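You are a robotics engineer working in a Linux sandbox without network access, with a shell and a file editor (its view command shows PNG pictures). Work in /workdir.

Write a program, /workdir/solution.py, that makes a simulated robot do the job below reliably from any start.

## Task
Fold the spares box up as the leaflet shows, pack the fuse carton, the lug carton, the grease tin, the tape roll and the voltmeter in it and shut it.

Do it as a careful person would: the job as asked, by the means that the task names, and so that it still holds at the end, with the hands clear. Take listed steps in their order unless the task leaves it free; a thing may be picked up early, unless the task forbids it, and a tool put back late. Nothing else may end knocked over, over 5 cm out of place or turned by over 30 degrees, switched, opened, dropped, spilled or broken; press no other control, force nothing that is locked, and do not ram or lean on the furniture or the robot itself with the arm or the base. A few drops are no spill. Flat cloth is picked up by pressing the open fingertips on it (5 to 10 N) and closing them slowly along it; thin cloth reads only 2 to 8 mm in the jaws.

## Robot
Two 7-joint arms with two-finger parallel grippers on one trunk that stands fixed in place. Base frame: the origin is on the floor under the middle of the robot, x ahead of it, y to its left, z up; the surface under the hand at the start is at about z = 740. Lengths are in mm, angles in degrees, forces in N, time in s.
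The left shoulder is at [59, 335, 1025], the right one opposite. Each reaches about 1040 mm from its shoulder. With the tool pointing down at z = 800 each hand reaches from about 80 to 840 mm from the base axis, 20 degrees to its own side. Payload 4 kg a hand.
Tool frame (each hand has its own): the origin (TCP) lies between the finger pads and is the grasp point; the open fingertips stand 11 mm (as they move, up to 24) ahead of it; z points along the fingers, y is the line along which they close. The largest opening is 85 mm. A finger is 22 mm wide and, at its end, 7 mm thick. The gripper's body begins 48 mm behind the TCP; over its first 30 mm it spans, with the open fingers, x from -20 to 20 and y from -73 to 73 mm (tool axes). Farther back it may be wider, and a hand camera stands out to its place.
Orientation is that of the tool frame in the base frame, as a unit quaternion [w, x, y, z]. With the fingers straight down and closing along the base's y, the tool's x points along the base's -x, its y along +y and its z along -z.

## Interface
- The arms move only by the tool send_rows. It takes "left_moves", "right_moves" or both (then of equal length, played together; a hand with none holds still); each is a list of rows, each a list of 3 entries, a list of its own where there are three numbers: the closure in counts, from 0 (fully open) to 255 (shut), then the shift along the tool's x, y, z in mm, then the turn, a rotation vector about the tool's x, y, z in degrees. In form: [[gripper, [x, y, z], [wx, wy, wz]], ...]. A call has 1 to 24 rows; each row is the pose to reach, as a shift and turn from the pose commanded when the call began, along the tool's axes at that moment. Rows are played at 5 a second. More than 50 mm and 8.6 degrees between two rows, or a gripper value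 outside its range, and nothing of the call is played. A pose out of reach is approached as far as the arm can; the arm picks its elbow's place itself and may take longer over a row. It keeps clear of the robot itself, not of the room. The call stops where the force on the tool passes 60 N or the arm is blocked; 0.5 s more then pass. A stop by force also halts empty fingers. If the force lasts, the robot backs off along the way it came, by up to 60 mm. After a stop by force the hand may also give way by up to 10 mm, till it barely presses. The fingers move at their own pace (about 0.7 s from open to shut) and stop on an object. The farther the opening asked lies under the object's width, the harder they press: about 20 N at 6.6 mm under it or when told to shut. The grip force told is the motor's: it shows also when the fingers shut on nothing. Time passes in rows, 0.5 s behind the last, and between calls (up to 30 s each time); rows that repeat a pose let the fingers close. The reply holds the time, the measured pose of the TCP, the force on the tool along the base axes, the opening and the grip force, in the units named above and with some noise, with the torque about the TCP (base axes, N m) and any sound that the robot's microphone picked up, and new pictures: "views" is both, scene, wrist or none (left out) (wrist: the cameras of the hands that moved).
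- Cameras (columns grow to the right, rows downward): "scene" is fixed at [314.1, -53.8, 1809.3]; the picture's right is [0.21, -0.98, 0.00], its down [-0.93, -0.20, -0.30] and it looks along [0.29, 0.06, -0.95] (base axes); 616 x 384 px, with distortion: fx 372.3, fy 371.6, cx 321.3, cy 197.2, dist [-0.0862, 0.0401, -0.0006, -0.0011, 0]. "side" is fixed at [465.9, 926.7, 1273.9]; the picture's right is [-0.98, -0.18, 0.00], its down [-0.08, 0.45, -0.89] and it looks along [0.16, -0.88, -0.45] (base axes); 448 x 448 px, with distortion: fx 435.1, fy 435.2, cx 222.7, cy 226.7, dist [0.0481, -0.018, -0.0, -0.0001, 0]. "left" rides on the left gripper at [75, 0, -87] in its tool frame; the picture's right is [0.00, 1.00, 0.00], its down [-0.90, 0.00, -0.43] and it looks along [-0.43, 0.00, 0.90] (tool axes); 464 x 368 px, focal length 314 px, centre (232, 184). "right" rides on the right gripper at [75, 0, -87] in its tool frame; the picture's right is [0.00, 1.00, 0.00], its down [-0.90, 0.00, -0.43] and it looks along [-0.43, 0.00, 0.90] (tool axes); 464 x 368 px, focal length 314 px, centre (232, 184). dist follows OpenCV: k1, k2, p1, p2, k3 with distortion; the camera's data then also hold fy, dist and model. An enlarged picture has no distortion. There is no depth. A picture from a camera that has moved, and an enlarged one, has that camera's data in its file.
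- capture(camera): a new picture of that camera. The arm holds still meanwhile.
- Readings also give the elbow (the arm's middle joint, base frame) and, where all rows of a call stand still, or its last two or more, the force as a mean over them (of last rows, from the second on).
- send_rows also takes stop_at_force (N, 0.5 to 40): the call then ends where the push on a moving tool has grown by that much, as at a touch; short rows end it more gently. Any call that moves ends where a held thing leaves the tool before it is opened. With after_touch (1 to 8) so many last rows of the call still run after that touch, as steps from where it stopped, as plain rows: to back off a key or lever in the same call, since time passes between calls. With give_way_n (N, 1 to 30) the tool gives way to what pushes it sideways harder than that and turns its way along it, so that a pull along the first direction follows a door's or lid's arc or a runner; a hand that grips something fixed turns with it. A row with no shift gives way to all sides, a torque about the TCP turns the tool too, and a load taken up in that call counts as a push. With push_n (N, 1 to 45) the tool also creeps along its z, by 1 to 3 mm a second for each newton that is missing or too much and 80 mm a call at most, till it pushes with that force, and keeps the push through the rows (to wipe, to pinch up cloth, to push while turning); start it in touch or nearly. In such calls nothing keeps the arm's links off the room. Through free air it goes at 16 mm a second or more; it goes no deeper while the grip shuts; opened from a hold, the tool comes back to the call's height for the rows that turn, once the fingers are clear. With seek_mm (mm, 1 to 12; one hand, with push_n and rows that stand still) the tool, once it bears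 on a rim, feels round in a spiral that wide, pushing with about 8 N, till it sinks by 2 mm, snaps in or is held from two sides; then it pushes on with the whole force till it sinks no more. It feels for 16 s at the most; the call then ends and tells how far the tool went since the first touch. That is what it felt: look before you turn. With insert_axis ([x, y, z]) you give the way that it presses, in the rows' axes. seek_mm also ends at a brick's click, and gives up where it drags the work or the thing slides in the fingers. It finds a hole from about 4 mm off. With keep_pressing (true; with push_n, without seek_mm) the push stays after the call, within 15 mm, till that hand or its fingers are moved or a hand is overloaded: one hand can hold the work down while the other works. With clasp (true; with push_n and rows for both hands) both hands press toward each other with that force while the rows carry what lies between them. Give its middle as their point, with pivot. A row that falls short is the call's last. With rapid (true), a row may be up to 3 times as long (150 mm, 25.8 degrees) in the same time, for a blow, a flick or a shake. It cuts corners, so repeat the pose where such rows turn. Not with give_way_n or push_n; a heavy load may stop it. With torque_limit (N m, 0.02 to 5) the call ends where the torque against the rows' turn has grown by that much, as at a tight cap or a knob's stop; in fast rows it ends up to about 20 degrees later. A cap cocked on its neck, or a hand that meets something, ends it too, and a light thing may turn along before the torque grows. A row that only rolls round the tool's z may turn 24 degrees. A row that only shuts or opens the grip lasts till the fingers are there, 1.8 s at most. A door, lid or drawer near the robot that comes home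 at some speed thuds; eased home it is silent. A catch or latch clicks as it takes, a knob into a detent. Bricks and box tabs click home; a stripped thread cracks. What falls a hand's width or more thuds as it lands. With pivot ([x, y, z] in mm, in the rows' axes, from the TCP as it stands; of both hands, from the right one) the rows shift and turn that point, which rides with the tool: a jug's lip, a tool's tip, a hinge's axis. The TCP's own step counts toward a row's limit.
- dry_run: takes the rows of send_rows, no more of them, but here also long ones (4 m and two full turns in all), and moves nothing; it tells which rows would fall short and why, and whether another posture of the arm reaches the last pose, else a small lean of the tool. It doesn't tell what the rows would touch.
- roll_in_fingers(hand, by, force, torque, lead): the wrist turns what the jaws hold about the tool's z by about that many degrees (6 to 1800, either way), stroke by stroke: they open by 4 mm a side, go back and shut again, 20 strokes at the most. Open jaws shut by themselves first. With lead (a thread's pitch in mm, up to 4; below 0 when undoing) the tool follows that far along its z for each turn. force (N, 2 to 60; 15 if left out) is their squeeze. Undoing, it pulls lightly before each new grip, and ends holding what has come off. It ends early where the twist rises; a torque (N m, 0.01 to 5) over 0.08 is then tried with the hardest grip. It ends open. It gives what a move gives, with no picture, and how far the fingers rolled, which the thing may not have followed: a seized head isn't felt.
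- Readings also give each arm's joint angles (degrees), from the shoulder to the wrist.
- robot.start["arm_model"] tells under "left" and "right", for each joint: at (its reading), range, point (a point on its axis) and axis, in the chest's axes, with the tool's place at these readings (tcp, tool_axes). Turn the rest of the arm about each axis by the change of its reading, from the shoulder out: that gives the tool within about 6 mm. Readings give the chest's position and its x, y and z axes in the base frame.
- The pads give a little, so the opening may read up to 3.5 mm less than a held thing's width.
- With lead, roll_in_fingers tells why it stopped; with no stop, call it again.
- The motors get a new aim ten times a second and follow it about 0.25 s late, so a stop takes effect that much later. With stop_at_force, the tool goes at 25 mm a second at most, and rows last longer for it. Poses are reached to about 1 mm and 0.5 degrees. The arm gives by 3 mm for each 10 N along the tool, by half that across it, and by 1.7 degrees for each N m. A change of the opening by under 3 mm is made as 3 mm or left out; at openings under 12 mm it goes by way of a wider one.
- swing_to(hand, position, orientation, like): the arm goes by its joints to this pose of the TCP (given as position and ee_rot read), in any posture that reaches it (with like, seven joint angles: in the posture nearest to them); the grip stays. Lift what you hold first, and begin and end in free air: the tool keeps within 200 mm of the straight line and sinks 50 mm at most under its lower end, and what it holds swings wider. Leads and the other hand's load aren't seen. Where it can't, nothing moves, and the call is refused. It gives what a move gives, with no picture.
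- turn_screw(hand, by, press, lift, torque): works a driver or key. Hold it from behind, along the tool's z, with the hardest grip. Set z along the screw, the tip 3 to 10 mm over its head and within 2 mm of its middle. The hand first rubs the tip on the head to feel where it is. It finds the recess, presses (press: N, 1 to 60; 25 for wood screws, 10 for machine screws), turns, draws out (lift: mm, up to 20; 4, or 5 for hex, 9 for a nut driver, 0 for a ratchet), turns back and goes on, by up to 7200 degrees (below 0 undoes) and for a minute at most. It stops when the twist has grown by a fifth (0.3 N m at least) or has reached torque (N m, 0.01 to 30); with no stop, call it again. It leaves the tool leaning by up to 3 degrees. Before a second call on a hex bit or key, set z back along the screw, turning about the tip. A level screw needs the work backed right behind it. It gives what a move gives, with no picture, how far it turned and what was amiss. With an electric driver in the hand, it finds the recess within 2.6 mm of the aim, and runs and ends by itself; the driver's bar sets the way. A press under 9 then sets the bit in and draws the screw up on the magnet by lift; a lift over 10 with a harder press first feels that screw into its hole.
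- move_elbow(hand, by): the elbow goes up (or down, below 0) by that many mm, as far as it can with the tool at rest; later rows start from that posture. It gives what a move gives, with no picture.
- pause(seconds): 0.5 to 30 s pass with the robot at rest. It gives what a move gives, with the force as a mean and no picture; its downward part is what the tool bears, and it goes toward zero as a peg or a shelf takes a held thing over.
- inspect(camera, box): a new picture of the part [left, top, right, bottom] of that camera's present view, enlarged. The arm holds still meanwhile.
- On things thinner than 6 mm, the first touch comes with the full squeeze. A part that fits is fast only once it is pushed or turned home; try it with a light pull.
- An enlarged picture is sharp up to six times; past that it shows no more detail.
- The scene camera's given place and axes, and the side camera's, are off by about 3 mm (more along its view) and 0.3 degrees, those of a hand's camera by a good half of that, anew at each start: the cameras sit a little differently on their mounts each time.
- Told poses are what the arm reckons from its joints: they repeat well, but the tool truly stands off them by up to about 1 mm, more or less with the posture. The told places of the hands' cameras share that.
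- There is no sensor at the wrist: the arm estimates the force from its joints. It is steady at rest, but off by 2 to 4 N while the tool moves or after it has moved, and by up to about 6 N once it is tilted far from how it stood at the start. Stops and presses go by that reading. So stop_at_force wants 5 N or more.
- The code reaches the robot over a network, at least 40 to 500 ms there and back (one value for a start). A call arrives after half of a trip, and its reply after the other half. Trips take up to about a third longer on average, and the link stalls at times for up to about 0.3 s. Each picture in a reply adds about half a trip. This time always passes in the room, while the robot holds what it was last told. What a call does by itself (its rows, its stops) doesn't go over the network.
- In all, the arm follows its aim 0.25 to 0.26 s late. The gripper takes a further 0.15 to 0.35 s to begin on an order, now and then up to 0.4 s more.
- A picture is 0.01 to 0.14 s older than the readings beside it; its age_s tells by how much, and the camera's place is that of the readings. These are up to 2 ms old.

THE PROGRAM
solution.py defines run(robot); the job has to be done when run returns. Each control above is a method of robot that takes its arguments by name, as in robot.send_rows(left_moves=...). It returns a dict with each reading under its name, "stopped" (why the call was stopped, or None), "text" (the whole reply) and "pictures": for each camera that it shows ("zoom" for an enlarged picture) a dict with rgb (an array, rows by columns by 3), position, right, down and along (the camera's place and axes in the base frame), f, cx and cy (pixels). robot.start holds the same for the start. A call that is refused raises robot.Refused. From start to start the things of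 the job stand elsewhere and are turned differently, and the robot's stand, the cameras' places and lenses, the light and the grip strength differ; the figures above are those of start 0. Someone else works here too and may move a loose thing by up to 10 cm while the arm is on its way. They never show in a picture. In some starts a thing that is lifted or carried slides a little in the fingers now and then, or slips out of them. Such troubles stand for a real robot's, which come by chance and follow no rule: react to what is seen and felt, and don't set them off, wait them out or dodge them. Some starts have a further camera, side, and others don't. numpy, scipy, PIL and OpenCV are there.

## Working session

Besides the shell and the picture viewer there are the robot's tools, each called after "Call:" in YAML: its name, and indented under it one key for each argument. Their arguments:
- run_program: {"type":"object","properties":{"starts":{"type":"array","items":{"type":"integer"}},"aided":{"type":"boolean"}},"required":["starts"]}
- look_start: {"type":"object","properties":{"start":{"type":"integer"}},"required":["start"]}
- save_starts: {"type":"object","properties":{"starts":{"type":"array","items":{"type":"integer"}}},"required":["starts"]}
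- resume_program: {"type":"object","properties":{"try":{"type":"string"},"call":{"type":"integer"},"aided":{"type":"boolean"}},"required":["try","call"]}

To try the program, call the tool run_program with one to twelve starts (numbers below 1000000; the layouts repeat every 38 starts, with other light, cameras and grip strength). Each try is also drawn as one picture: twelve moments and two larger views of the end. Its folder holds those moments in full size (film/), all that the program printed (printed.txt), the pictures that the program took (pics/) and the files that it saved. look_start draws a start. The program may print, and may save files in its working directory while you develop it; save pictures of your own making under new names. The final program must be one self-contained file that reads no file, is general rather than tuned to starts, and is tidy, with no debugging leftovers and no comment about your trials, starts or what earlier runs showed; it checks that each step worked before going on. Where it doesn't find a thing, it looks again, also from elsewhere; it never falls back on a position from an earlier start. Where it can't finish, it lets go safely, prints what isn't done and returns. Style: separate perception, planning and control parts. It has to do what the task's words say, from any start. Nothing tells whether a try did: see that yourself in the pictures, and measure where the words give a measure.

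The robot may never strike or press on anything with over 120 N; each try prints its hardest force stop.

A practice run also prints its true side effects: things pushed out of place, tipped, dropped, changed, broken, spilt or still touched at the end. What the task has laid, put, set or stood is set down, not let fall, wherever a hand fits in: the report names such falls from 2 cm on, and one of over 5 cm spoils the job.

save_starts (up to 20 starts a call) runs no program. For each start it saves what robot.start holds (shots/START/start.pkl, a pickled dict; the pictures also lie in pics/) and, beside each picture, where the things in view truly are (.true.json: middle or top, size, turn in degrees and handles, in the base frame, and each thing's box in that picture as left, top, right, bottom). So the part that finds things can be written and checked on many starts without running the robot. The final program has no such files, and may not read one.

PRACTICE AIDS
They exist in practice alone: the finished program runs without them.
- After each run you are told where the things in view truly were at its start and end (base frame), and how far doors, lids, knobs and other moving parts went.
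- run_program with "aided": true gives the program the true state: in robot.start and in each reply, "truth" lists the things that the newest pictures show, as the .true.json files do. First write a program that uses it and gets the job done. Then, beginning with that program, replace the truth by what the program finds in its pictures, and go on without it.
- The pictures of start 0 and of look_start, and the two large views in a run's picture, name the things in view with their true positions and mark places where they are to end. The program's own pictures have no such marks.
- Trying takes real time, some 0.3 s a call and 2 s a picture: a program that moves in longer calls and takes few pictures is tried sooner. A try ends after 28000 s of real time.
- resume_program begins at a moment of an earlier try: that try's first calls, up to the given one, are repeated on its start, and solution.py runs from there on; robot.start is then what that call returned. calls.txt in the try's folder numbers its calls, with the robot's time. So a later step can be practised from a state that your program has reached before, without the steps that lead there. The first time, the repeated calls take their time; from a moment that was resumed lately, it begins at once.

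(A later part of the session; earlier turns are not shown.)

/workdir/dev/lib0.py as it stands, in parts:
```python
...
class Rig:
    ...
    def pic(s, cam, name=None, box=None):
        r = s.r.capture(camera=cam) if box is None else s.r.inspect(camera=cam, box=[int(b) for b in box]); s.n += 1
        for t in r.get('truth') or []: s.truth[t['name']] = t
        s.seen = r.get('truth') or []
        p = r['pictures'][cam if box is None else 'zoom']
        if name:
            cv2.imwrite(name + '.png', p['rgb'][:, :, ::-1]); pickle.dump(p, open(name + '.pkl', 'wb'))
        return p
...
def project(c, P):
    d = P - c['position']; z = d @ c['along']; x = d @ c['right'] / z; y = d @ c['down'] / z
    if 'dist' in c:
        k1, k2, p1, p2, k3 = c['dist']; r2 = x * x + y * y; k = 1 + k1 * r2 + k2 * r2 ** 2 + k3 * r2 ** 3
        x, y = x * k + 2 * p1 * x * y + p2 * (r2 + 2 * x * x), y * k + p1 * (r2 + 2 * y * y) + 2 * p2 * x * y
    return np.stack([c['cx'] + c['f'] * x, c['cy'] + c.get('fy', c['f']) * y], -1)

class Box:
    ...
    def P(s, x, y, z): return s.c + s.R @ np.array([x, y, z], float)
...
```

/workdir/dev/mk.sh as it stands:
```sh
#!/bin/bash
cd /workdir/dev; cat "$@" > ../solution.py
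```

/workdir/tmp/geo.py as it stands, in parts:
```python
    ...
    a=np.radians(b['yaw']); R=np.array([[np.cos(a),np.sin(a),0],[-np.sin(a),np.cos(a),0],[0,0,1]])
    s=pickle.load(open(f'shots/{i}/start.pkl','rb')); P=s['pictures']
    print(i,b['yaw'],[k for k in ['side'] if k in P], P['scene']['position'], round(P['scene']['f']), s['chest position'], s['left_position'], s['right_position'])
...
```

View /workdir/runs/014_start4/all.png

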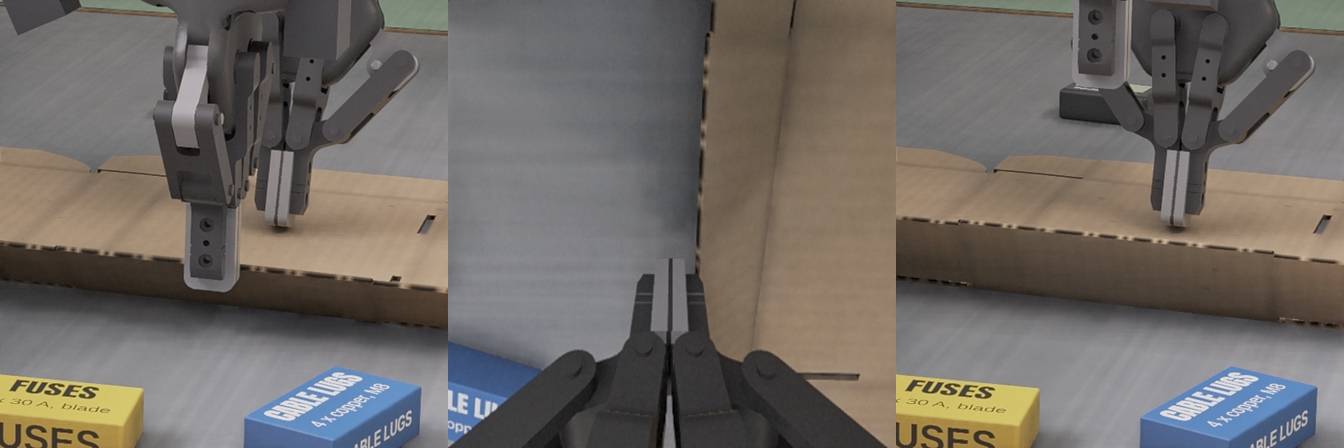

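```bash
cd /workdir
cat > tmp/rect.py <<'E'
import sys; sys.path.insert(0,'dev')
from lib0 import *
s=1/4.5
xs=np.arange(1100,100,-1/s); ys=np.arange(700,-700,-1/s)
Y,X=np.meshgrid(ys,xs); P=np.stack([X,Y,X*0+740],-1)
out=[]
for i in range(38):
    c=pickle.load(open(f'shots/{i}/start.pkl','rb'))['pictures']['scene']
    uv=project(c,P.reshape(-1,3)).reshape(X.shape+(2,)).astype('f4')-0.5
    im=cv2.remap(c['rgb'],uv[...,0],uv[...,1],cv2.INTER_LINEAR)[:,:,::-1].copy()
    for x in (300,500,700,900): cv2.line(im,(0,int((1100-x)*s)),(im.shape[1],int((1100-x)*s)),(0,255,255),1)
    cv2.line(im,(int(700*s),0),(int(700*s),im.shape[0]),(0,255,255),1)
    cv2.putText(im,str(i),(5,20),0,0.7,(0,0,255),2); out.append(im)
while len(out)%6: out.append(out[0]*0)
cv2.imwrite('tmp/a.png',np.vstack([np.hstack(out[r:r+6]) for r in range(0,len(out),6)]))
E
python3 tmp/rect.py
```

```text
(no output)
```

View /workdir/tmp/a.png

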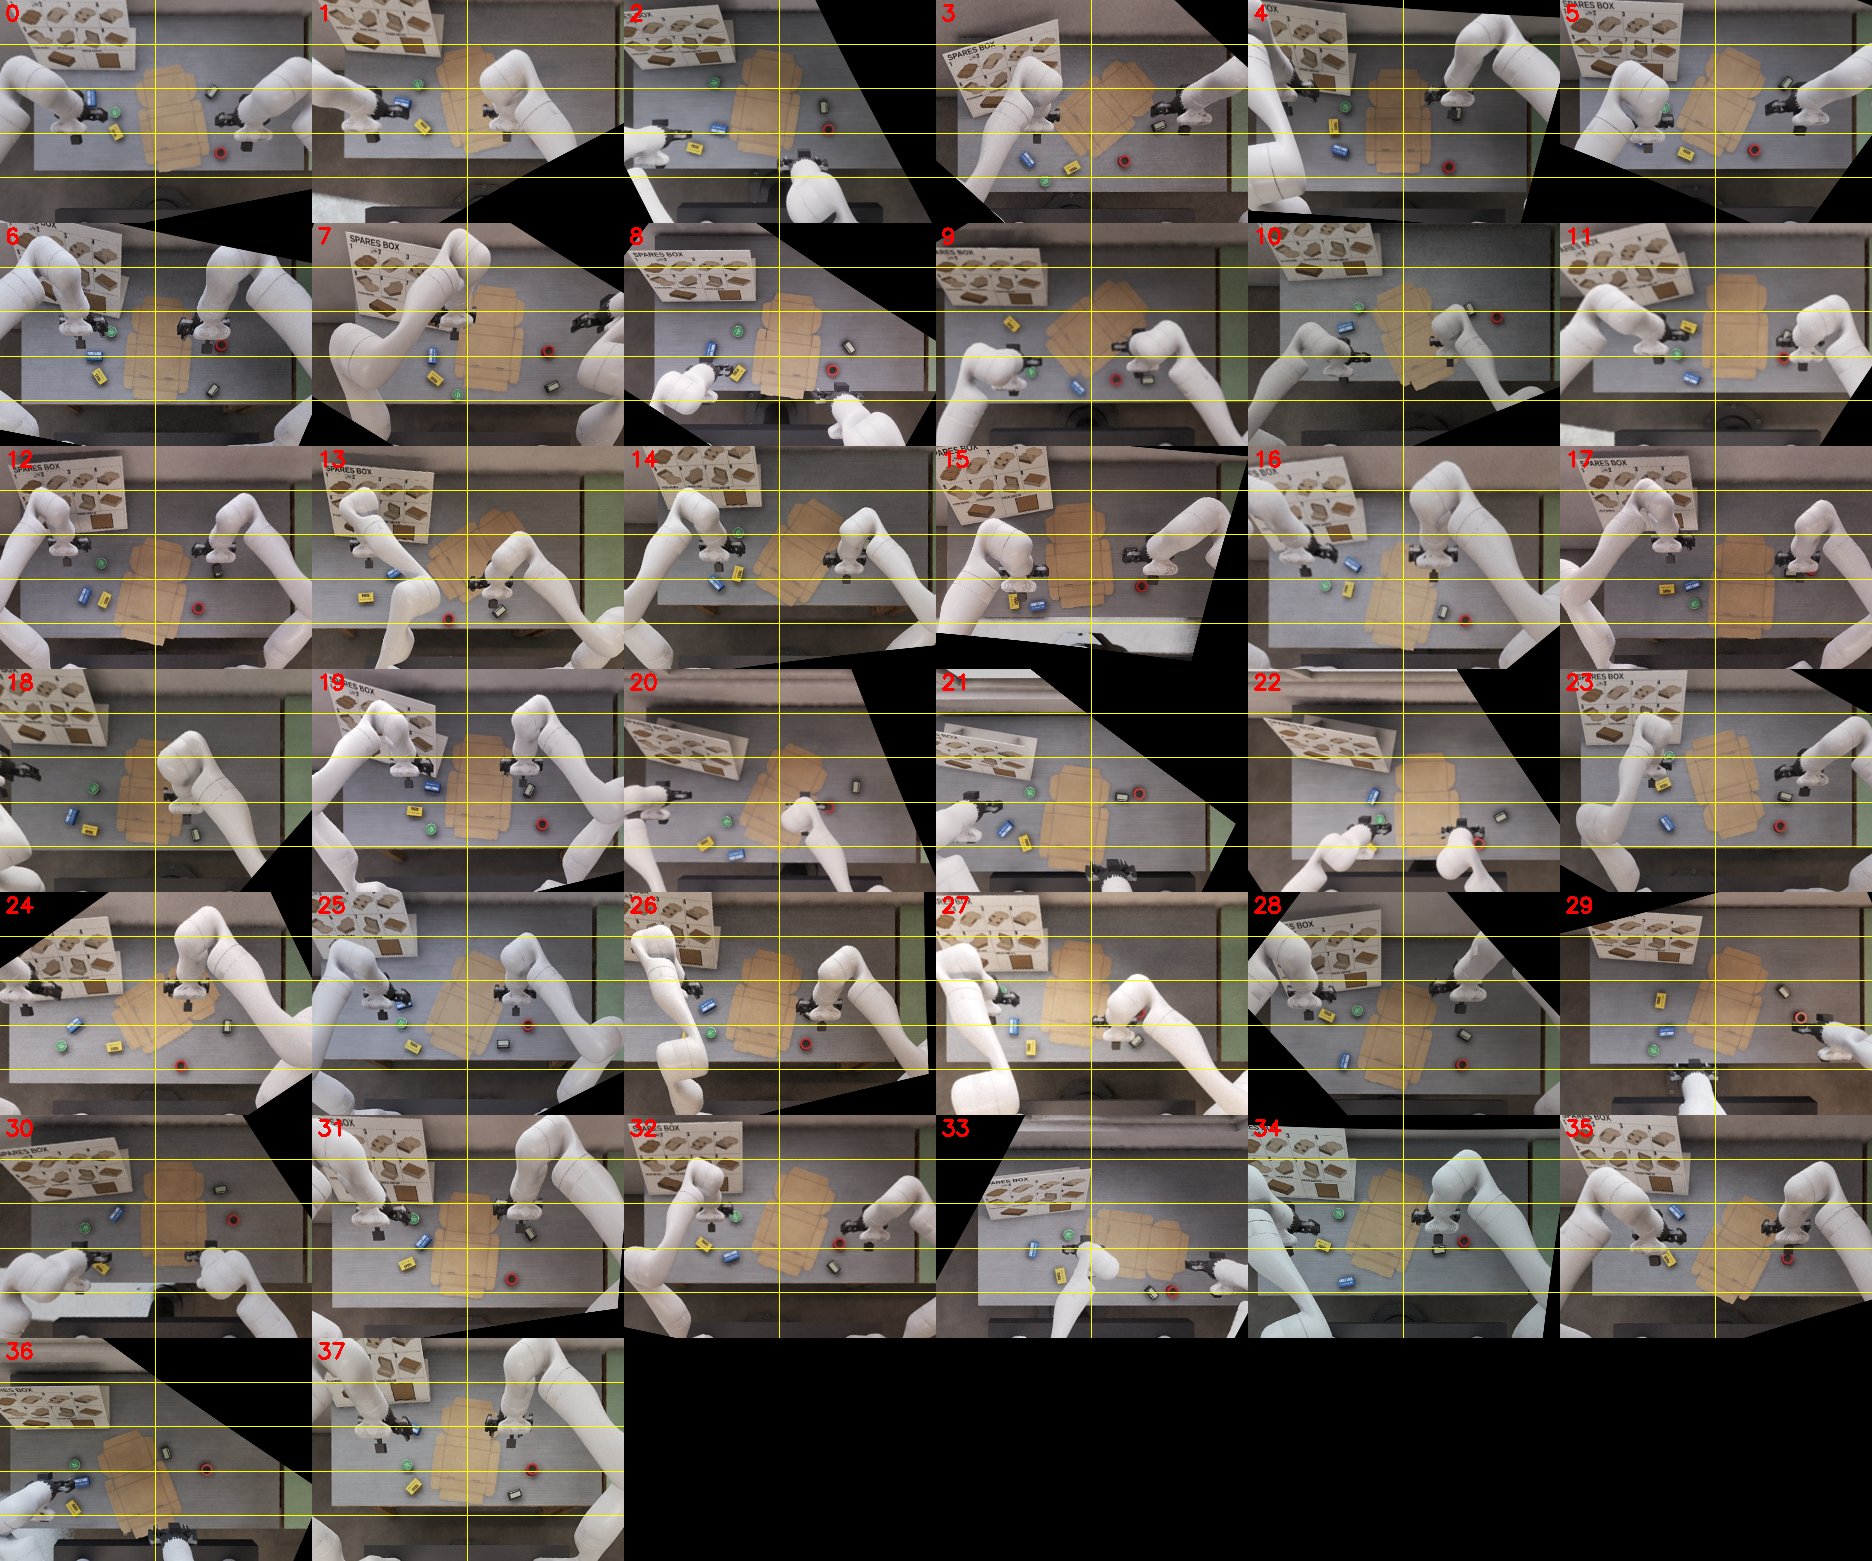

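```bash
cd /workdir; ls; cat dev/lib0.py; cat dev/mk.sh
```

```text
dev
pics
runs
shots
solution.py
start0
tmp
import numpy as np, cv2, json, pickle
from scipy.spatial.transform import Rotation as Rot
np.set_printoptions(precision=1, suppress=True, linewidth=200)

def unit(v):
    v = np.asarray(v, float); return v / np.linalg.norm(v)
def rot(axis, deg):
    return Rot.from_rotvec(unit(axis) * np.radians(deg)).as_matrix()
def quat2R(q):
    return Rot.from_quat([q[1], q[2], q[3], q[0]]).as_matrix()
def R2quat(R):
    q = Rot.from_matrix(R).as_quat(); return [q[3], q[0], q[1], q[2]]
def frame(z, x):
    z = unit(z); x = np.asarray(x, float); x = unit(x - z * (x @ z))
    return np.column_stack([x, np.cross(z, x), z])
DOWN = frame([0, 0, -1], [-1, 0, 0])

class Rig:
    def __init__(s, robot):
        s.r = robot; s.last = robot.start; s.n = 0
        s.cmd = {}; s.grip = {}
        for h in ('left', 'right'):
            s.sync(h)
            s.grip[h] = 0 if s.last[h + '_opening'] > 80 else 255 if s.last[h + '_opening'] < 5 else int((85 - s.last[h + '_opening']) * 2.7)
        s.truth = {}
        s.note(robot.start)
    def note(s, r):
        s.last = r
        for t in r.get('truth') or []: s.truth[t['name']] = t
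    def pose(s, h):
        return np.array(s.last[h + '_position'], float), quat2R(s.last[h + '_ee_rot'])
    def sync(s, h):
        s.cmd[h] = s.pose(h)
    def force(s, h): return np.array(s.last[h + '_contact_force'])
    def dense(s, ways, mm, deg):
        """ways: {hand: [(p,R,grip)]} equal lengths"""
        cur = {h: (*s.cmd[h], s.grip[h]) for h in ways}
        out = {h: [] for h in ways}
        for i in range(len(next(iter(ways.values())))):
            n = 1; seg = {}
            for h in ways:
                p, R, g = ways[h][i]; p0, R0, g0 = cur[h]
                p = p0 if p is None else np.asarray(p, float); R = R0 if R is None else R; g = g0 if g is None else g
                w = Rot.from_matrix(R0.T @ R).as_rotvec()
                n = max(n, int(np.ceil(np.linalg.norm(p - p0) / mm - 1e-6)), int(np.ceil(np.degrees(np.linalg.norm(w)) / deg - 1e-6)))
                seg[h] = (p0, R0, p, w, g); cur[h] = (p, R, g)
            for h in ways:
                p0, R0, p, w, g = seg[h]
                for k in range(1, n + 1):
                    out[h].append((p0 + (p - p0) * k / n, R0 @ Rot.from_rotvec(w * k / n).as_matrix(), g))
        return out
    def go(s, left=None, right=None, mm=40, deg=8, views=None, log=True, **kw):
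        ways = {h: w for h, w in (('left', left), ('right', right)) if w}
        rows = s.dense(ways, mm, deg)
        N = len(next(iter(rows.values())))
        for a in range(0, N, 24):
            args = {}
            for h in rows:
                p0, R0 = s.cmd[h]
                args[h + '_moves'] = [[int(g), [float(v) for v in R0.T @ (p - p0)], [float(v) for v in np.degrees(Rot.from_matrix(R0.T @ R).as_rotvec())]] for p, R, g in rows[h][a:a + 24]]
            if views and a + 24 >= N: args['views'] = views
            r = s.r.send_rows(**args, **kw); s.n += 1
            s.note(r)
            for h in rows:
                p, R, g = rows[h][a:a + 24][-1]
                s.cmd[h] = (p, R); s.grip[h] = g
                if r['stopped'] or 'push_n' in kw or 'out of reach' in r['text']: s.sync(h)
            if 'out of reach' in r['text']: print('   !!', [l for l in r['text'].split('\n') if 'out of reach' in l])
            if log: s.show(rows)
            if r['stopped']: break
        return r
    def show(s, hs):
        r = s.last
        for h in hs:
            p, R = s.pose(h)
            print(f"#{s.n} t={r['time_s']:.1f} {h[0]} p={p} err={p - s.cmd[h][0]} {np.degrees(Rot.from_matrix(s.cmd[h][1].T @ R).magnitude()):.1f} F={s.force(h)} op={r[h + '_opening']} {(r['stopped'] or '')[:60]} {s.ang()} {[(k,v) for k,v in r.items() if 'sound' in k or 'heard' in k] or ''}")
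        
    def pic(s, cam, name=None, box=None):
        r = s.r.capture(camera=cam) if box is None else s.r.inspect(camera=cam, box=[int(b) for b in box]); s.n += 1
        for t in r.get('truth') or []: s.truth[t['name']] = t
        s.seen = r.get('truth') or []
        p = r['pictures'][cam if box is None else 'zoom']
        if name:
            cv2.imwrite(name + '.png', p['rgb'][:, :, ::-1]); pickle.dump(p, open(name + '.pkl', 'wb'))
        return p
    def ang(s):
        T = s.last.get('truth') or []
        return ' '.join(f"{''.join(w[0] for w in t['name'][11:].split())}={t['now']}" for t in T if 'now' in t and abs(t['now']) > 0.2) + ''.join(f" B{t['centre'][0]:.0f},{t['centre'][1]:.0f},{t['centre'][2]:.0f}/{t['yaw']:.0f}/{t['tilt']}" for t in T if t['name'] == 'spares box')
    def angles(s):
        print('   ANG', {''.join(w[0] for w in t['name'][11:].split()): t['now'] for t in s.seen if 'now' in t and abs(t['now'])>0}, [(t['centre'], t['yaw'], t['tilt']) for t in s.seen if t['name'] == 'spares box'])
    def zoom(s, cam, P, rad, name=None):
        if not hasattr(s, 'cams'): s.cams = dict(s.r.start.get('pictures') or {})
        if cam not in s.cams: s.cams[cam] = s.pic(cam)
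        c = s.cams[cam]
        uv = project(c, np.array([P], float))[0]
        d = (np.array(P) - c['position']) @ c['along']; k = rad * c['f'] / d
        H, W = c['rgb'].shape[:2]
        return s.pic(cam, name, [max(0, uv[0] - k), max(0, uv[1] - k * H / W), min(W, uv[0] + k), min(H, uv[1] + k * H / W)])

def project(c, P):
    d = P - c['position']; z = d @ c['along']; x = d @ c['right'] / z; y = d @ c['down'] / z
    if 'dist' in c:
        k1, k2, p1, p2, k3 = c['dist']; r2 = x * x + y * y; k = 1 + k1 * r2 + k2 * r2 ** 2 + k3 * r2 ** 3
        x, y = x * k + 2 * p1 * x * y + p2 * (r2 + 2 * x * x), y * k + p1 * (r2 + 2 * y * y) + 2 * p2 * x * y
    return np.stack([c['cx'] + c['f'] * x, c['cy'] + c.get('fy', c['f']) * y], -1)

class Box:
    def __init__(s, c, yaw):
        s.c = np.array([c[0], c[1], 740.0]); s.yaw = yaw; s.R = rot([0, 0, 1], yaw)
    def P(s, x, y, z): return s.c + s.R @ np.array([x, y, z], float)
    def V(s, x, y, z): return s.R @ np.array([x, y, z], float)
def truebox(rig):
    t = rig.truth['spares box']; return Box(t['centre'], t['yaw'])
def at(P, R, t): return np.asarray(P, float) - R @ np.asarray(t, float)
#!/bin/bash
cd /workdir/dev; cat "$@" > ../solution.py
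```

```bash
cd /workdir; cat dev/kin.py | cut -c1-220; cat dev/e5.py; cat dev/e6.py; ls runs
```

```text
def rodr(a, t):
    x, y, z = a; c, s = np.cos(t), np.sin(t); C = 1 - c
    return np.array([[c + x * x * C, x * y * C - z * s, x * z * C + y * s],
                     [y * x * C + z * s, c + y * y * C, y * z * C - x * s],
                     [z * x * C - y * s, z * y * C + x * s, c + z * z * C]])
def logR(R):
    return Rot.from_matrix(R).as_rotvec()

class Chain:
    def __init__(s, start, hand):
        m = start['arm_model'][hand]
        s.side = 1 if hand == 'left' else -1
        s.at = np.array(m['at']); s.P = np.array(m['point']) + start['chest position']; s.A = np.array([unit(a) for a in m['axis']])
        s.tcp = np.array(m['tcp']) + start['chest position']; s.T = np.array(m['tool_axes']).T
        s.lo, s.hi = np.array(m['range']).T
    def fk(s, q):
        R = np.eye(3); t = np.zeros(3); P = np.empty((7, 3)); A = np.empty((7, 3))
        d = np.radians(q - s.at)
        for j in range(7):
            P[j] = R @ s.P[j] + t; A[j] = R @ s.A[j]
            R = R @ rodr(s.A[j], d[j]); t = P[j] - R @ s.P[j]
        return R @ s.tcp + t, R @ s.T, P, A
    def ik(s, p, R, q0, pull=None, iters=60):
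        q = np.array(q0, float)
        for i in range(iters):
            p1, R1, P, A = s.fk(q)
            e = np.r_[(p - p1) / 300, logR(R @ R1.T)]
            J = np.vstack([np.cross(A, p1 - P).T / 300, A.T])
            Ji = J.T @ np.linalg.inv(J @ J.T + 1e-4 * np.eye(6))
            dq = Ji @ e
            if pull is not None and i < iters - 8:
                dq += (np.eye(7) - Ji @ J) @ pull(q)
            elif np.abs(e).max() < 1e-4: break
            dq *= min(1, 0.4 / max(1e-9, np.abs(dq).max()))
            q = np.clip(q + np.degrees(dq), s.lo + 1, s.hi - 1)
        p1, R1, P, A = s.fk(q)
        return q, np.linalg.norm(p - p1) + 5 * np.degrees(np.linalg.norm(logR(R @ R1.T)))
    def best(s, p, R):
        mid = np.array([0, 35, -25, 85, 0, 50, 0.]); w = np.array([.1, .1, .5, .1, .2, .3, .05])
        pull = lambda q: -np.radians(q - mid) * w
        out = []
        for q7 in (-120, 0, 120):
            for q5 in (-90, 0, 90):
                q, e = s.ik(p, R, [0, 40, -20, 85, q5, 55, q7], pull, 30)
                if e < 1: out.append((np.sum(w * (q - mid) ** 2), q))
        return min(out, key=lambda a: a[0])[1] if out else None

def swing(g, h, p, R):
    q = Chain(ARM, h).best(np.array(p, float), R)
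    kw = {} if q is None else dict(like=[float(v) for v in q])
    r = g.r.swing_to(hand=h, position=[float(v) for v in p], orientation=[float(v) for v in R2quat(R)], **kw); g.n += 1
    g.note(r); g.sync(h)
    print('#', g.n, 'swing', h, q, '->', r[h + '_joint angles'], g.cmd[h][0] - p, r['stopped'], r['time_s'])
    return r

ARM = {'arm_model': {'left': {'at': [21.89, 22.99, 38.47, 83.38, -14.4, 78.53, -162.87], 'range': [[-175.0, 175.0], [-126.0, 126.0], [-175.0, 175.0], [2.0, 145.0], [-175.0, 175.0], [-117.0, 117.0], [-175.0, 175.0]], 'poi
def run(robot):
    g = Rig(robot); B = Box([494.3,22],-90)
    R = frame(B.V(-0.3,0,-1), B.V(1,0,0)); t=[11,0,23.6]
    g.go(right=[(at(B.P(30,0,60),R,t), R, 255)], log=False)
    g.go(right=[(at(B.P(30,0,10),R,t), R, 255)], log=False)
    g.go(right=[(at(B.P(30,0,-7),R,t), R, 255)], mm=5, log=False)
    def fr(lean):
        z = B.V(np.sin(np.radians(lean)),0,-np.cos(np.radians(lean)))
        return frame(z, B.V(0,1,0))
    R = fr(35); sg = 1 if R[2,1] < 0 else -1
    t = [0, sg*42.5, 11]
    g.go(left=[(at(B.P(-165,0,60),R,t), R, 0)], log=False)
    g.go(left=[(at(B.P(-155,0,3.0),R,t), R, 0)], mm=10, log=False)
    g.go(left=[(at(B.P(-138,0,3.0),R,t), R, 0)], mm=4, log=False)
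    def pt(th, r, n): 
        c,s = np.cos(np.radians(th)), np.sin(np.radians(th))
        return B.P(-(101.5 + r*c + n*s), 0, 1.5 + r*s - n*c)
    def arc(a0,a1,r,n=1.5,R=R,t=t,grip=0,step=8):
        g.go(left=[(at(pt(a,r,n),R,t), R, grip) for a in np.linspace(a0,a1,2+int(abs(a1-a0)/step))[1:]], log=False)
        return g.truth['spares box left side']['now']
    def F():
        return B.R.T @ g.force('left')
    a0=5
    for amax,hold in ((45,0),(45,0),(45,10),(60,0),(90,0),(90,0),(90,0),(90,5),(90,20),(90,30)):
        a=arc(a0,amax,37); f0=F(); a2=None
        if hold: g.note(robot.pause(seconds=hold)); a2=g.truth['spares box left side']['now']
        f1=F()
        a0 = 5 if amax<70 else 25
        b=arc(amax,a0,37)
        print(amax,hold,a,a2,'->',b,f0,f1)
    g.go(left=[(at(B.P(-170,0,20),R,t), R, 0),(at(B.P(-170,0,100),R,t), R, 0)], log=False)
    R = fr(0); t=[0,-sg*4.3,23.6]
    g.go(left=[(at(B.P(-170,0,100),R,t), R, 255),(at(B.P(-165,0,10),R,t), R, 255)], log=False)
    for amax,hold in ((135,0),(135,0),(135,5),(135,20),(135,30)):
        a=arc(35,amax,36,4,R,t,255); f0=F(); a2=None
        if hold: g.note(robot.pause(seconds=hold)); a2=g.truth['spares box left side']['now']
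        f1=F()
        b=arc(amax,35,36,4,R,t,255)
        print(amax,hold,a,a2,'->',b,f0,f1,g.ang())
    for i in range(3):
        g.note(robot.pause(seconds=30)); print(g.ang())
def run(robot):
    g = Rig(robot); B = Box([498,19],-90)
    g.zoom('side', B.P(-120,0,40), 100, 'a')
    g.pic('left','b')
    p=g.cmd['left'][0]
    g.go(left=[(p+B.V(-10,0,0),None,255)],mm=5)
    g.go(left=[(p+B.V(-30,0,0),None,255)],mm=5)
    g.go(left=[(p+B.V(-30,0,100),None,255)],mm=20)
    g.zoom('side', B.P(-120,0,40), 100, 'c')
    a=np.hstack([cv2.resize(cv2.imread(n+'.png'),(448,448)) for n in 'abc']); cv2.imwrite('all.png',(255*(a/255)**0.7).astype('u1'))
003_start0
004_start4
005_start4
006_start4
007_start4
008_start4
009_start4
010_start4
011_start4
012_start4
013_start4
014_start4
```

View /workdir/start0/pics/000_scene.png

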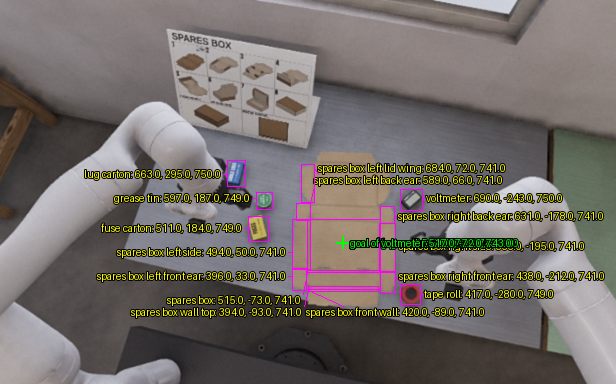

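```bash
cd /workdir; ls tmp runs/003_start0 runs/003_start0/pics | head -80; cat shots/4/pics/000_scene.true.json | head -c 3500
```

```text
runs/003_start0:
blank.png
blankr.png
blanks.png
calls.txt
film
film.png
leaf.png
leafa.png
leafb.png
leafc.png
leafd.png
pics
printed.txt
solution.py

runs/003_start0/pics:
000_left.json
000_left.png
000_right.json
000_right.png
000_scene.json
000_scene.png
000_side.json
000_side.png
001_zoom.json
001_zoom.png
002_zoom.json
002_zoom.png
003_zoom.json
003_zoom.png
004_zoom.json
004_zoom.png
005_zoom.json
005_zoom.png
006_zoom.json
006_zoom.png
007_zoom.json
007_zoom.png
008_zoom.json
008_zoom.png

tmp:
a.png
blank.png
geo.py
m0.png
m18.png
m27.png
m36.png
m9.png
mont.py
rect.py
stitch.py
{"time_s": 0.0, "things": [{"name": "spares box", "centre": [493.0, 21.0, 741.0], "size": [203.0, 148.0, 3.0], "yaw": -90.0, "tilt": 0, "foot_top_z": [740.0, 743.0], "box": [291, 170, 387, 239]}, {"name": "fuse carton", "centre": [525.0, 308.0, 749.0], "size": [66.0, 40.0, 18.0], "yaw": -176.0, "tilt": 0, "foot_top_z": [740.0, 758.0], "box": [199, 182, 221, 214]}, {"name": "spares box inside", "top": [495.0, 21.0, 743.0], "size": [176.0, 111.0], "yaw": -90.0}, {"name": "lug carton", "centre": [421.0, 280.0, 750.0], "size": [70.0, 38.0, 20.0], "yaw": -108.0, "tilt": 0, "foot_top_z": [740.0, 760.0], "box": [204, 230, 241, 256]}, {"name": "grease tin", "centre": [612.0, 256.0, 749.0], "size": [48.0, 48.0, 19.0], "yaw": -145.0, "tilt": 0, "foot_top_z": [740.0, 759.0], "box": [222, 150, 243, 172]}, {"name": "tape roll", "centre": [348.0, -203.0, 749.0], "size": [52.0, 52.0, 19.0], "yaw": 59.0, "tilt": 0, "foot_top_z": [740.0, 759.0], "box": [434, 246, 460, 272]}, {"name": "voltmeter", "centre": [588.0, -239.0, 750.0], "size": [58.0, 36.0, 20.0], "yaw":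 173.0, "tilt": 0, "foot_top_z": [740.0, 760.0], "box": [438, 144, 455, 170]}, {"name": "spares box right side", "centre": [493.0, -103.0, 741.0], "moves": "turns", "axis": [-1.0, 0.0, 0.0], "pivot": [493.0, -80.0, 741.0], "now": 0.0, "shut_open": [90.0, 0.0], "box": [379, 170, 406, 232]}, {"name": "spares box right back ear", "centre": [589.0, -103.0, 741.0], "handles": [[608.0, -99.0, 741.0]], "moves": "turns", "axis": [0.0, -1.0, 0.0], "pivot": [564.0, -104.0, 741.0], "now": 0.0, "shut_open": [90.0, 0.0], "box": [379, 150, 398, 172]}, {"name": "spares box right front ear", "centre": [394.0, -102.0, 741.0], "handles": [[372.0, -98.0, 741.0]], "moves": "turns", "axis": [0.0, 1.0, 0.0], "pivot": [423.0, -103.0, 741.0], "now": -0.0, "shut_open": [90.0, 0.0], "box": [388, 230, 408, 258]}, {"name": "spares box back wall", "centre": [590.0, 21.0, 741.0], "moves": "turns", "axis": [0.0, -1.0, 0.0], "pivot": [568.0, 21.0, 741.0], "now": -0.0, "shut_open": [90.0, 0.0], "box": [290, 152, 379, 176]}, {"name": "spares box right lid wing", "centre": [684.0, -93.0, 741.0], "handles": [[695.0, -105.0, 741.0]], "moves": "turns", "axis": [-1.0, 0.0, 0.0], "pivot": [682.0, -76.0, 741.0], "now": 0.0, "shut_open": [90.0, 0.0], "box": [369, 103, 386, 150]}, {"name": "spares box front wall", "centre": [397.0, 22.0, 741.0], "moves": "turns", "axis": [0.0, 1.0, 0.0], "pivot": [419.0, 22.0, 741.0], "now": -0.0, "shut_open": [90.0, 0.0], "box": [294, 233, 390, 260]}, {"name": "spares box lid", "centre": [682.0, 21.0, 741.0], "moves": "turns", "axis": [0.0, -1.0, 0.0], "pivot": [613.0, 21.0, 741.0], "now": 0.0, "shut_open": [90.0, 0.0], "box": [288, 100, 375, 158]}, {"name": "spares box wall top", "centre": [371.0, 22.0, 741.0], "moves": "turns", "axis": [0.0, 1.0, 0.0], "pivot": [374.0, 22.0, 741.0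], "now": -0.0, "shut_open": [90.0, 0.0], "box": [297, 253, 388, 262]}, {"name": "spares box inner wall", "centre": [345.0, 22.0, 741.0], "handles": [[331.0, 22.0, 741.0]], "moves": "turns", "axis": [0.0, 1.0, 0.0], "pivot": [368.0, 22.0, 741.0], "now": 0.0, "shut_open": [90.0, 0.0], "box": [297, 256, 389, 283]}]}
```

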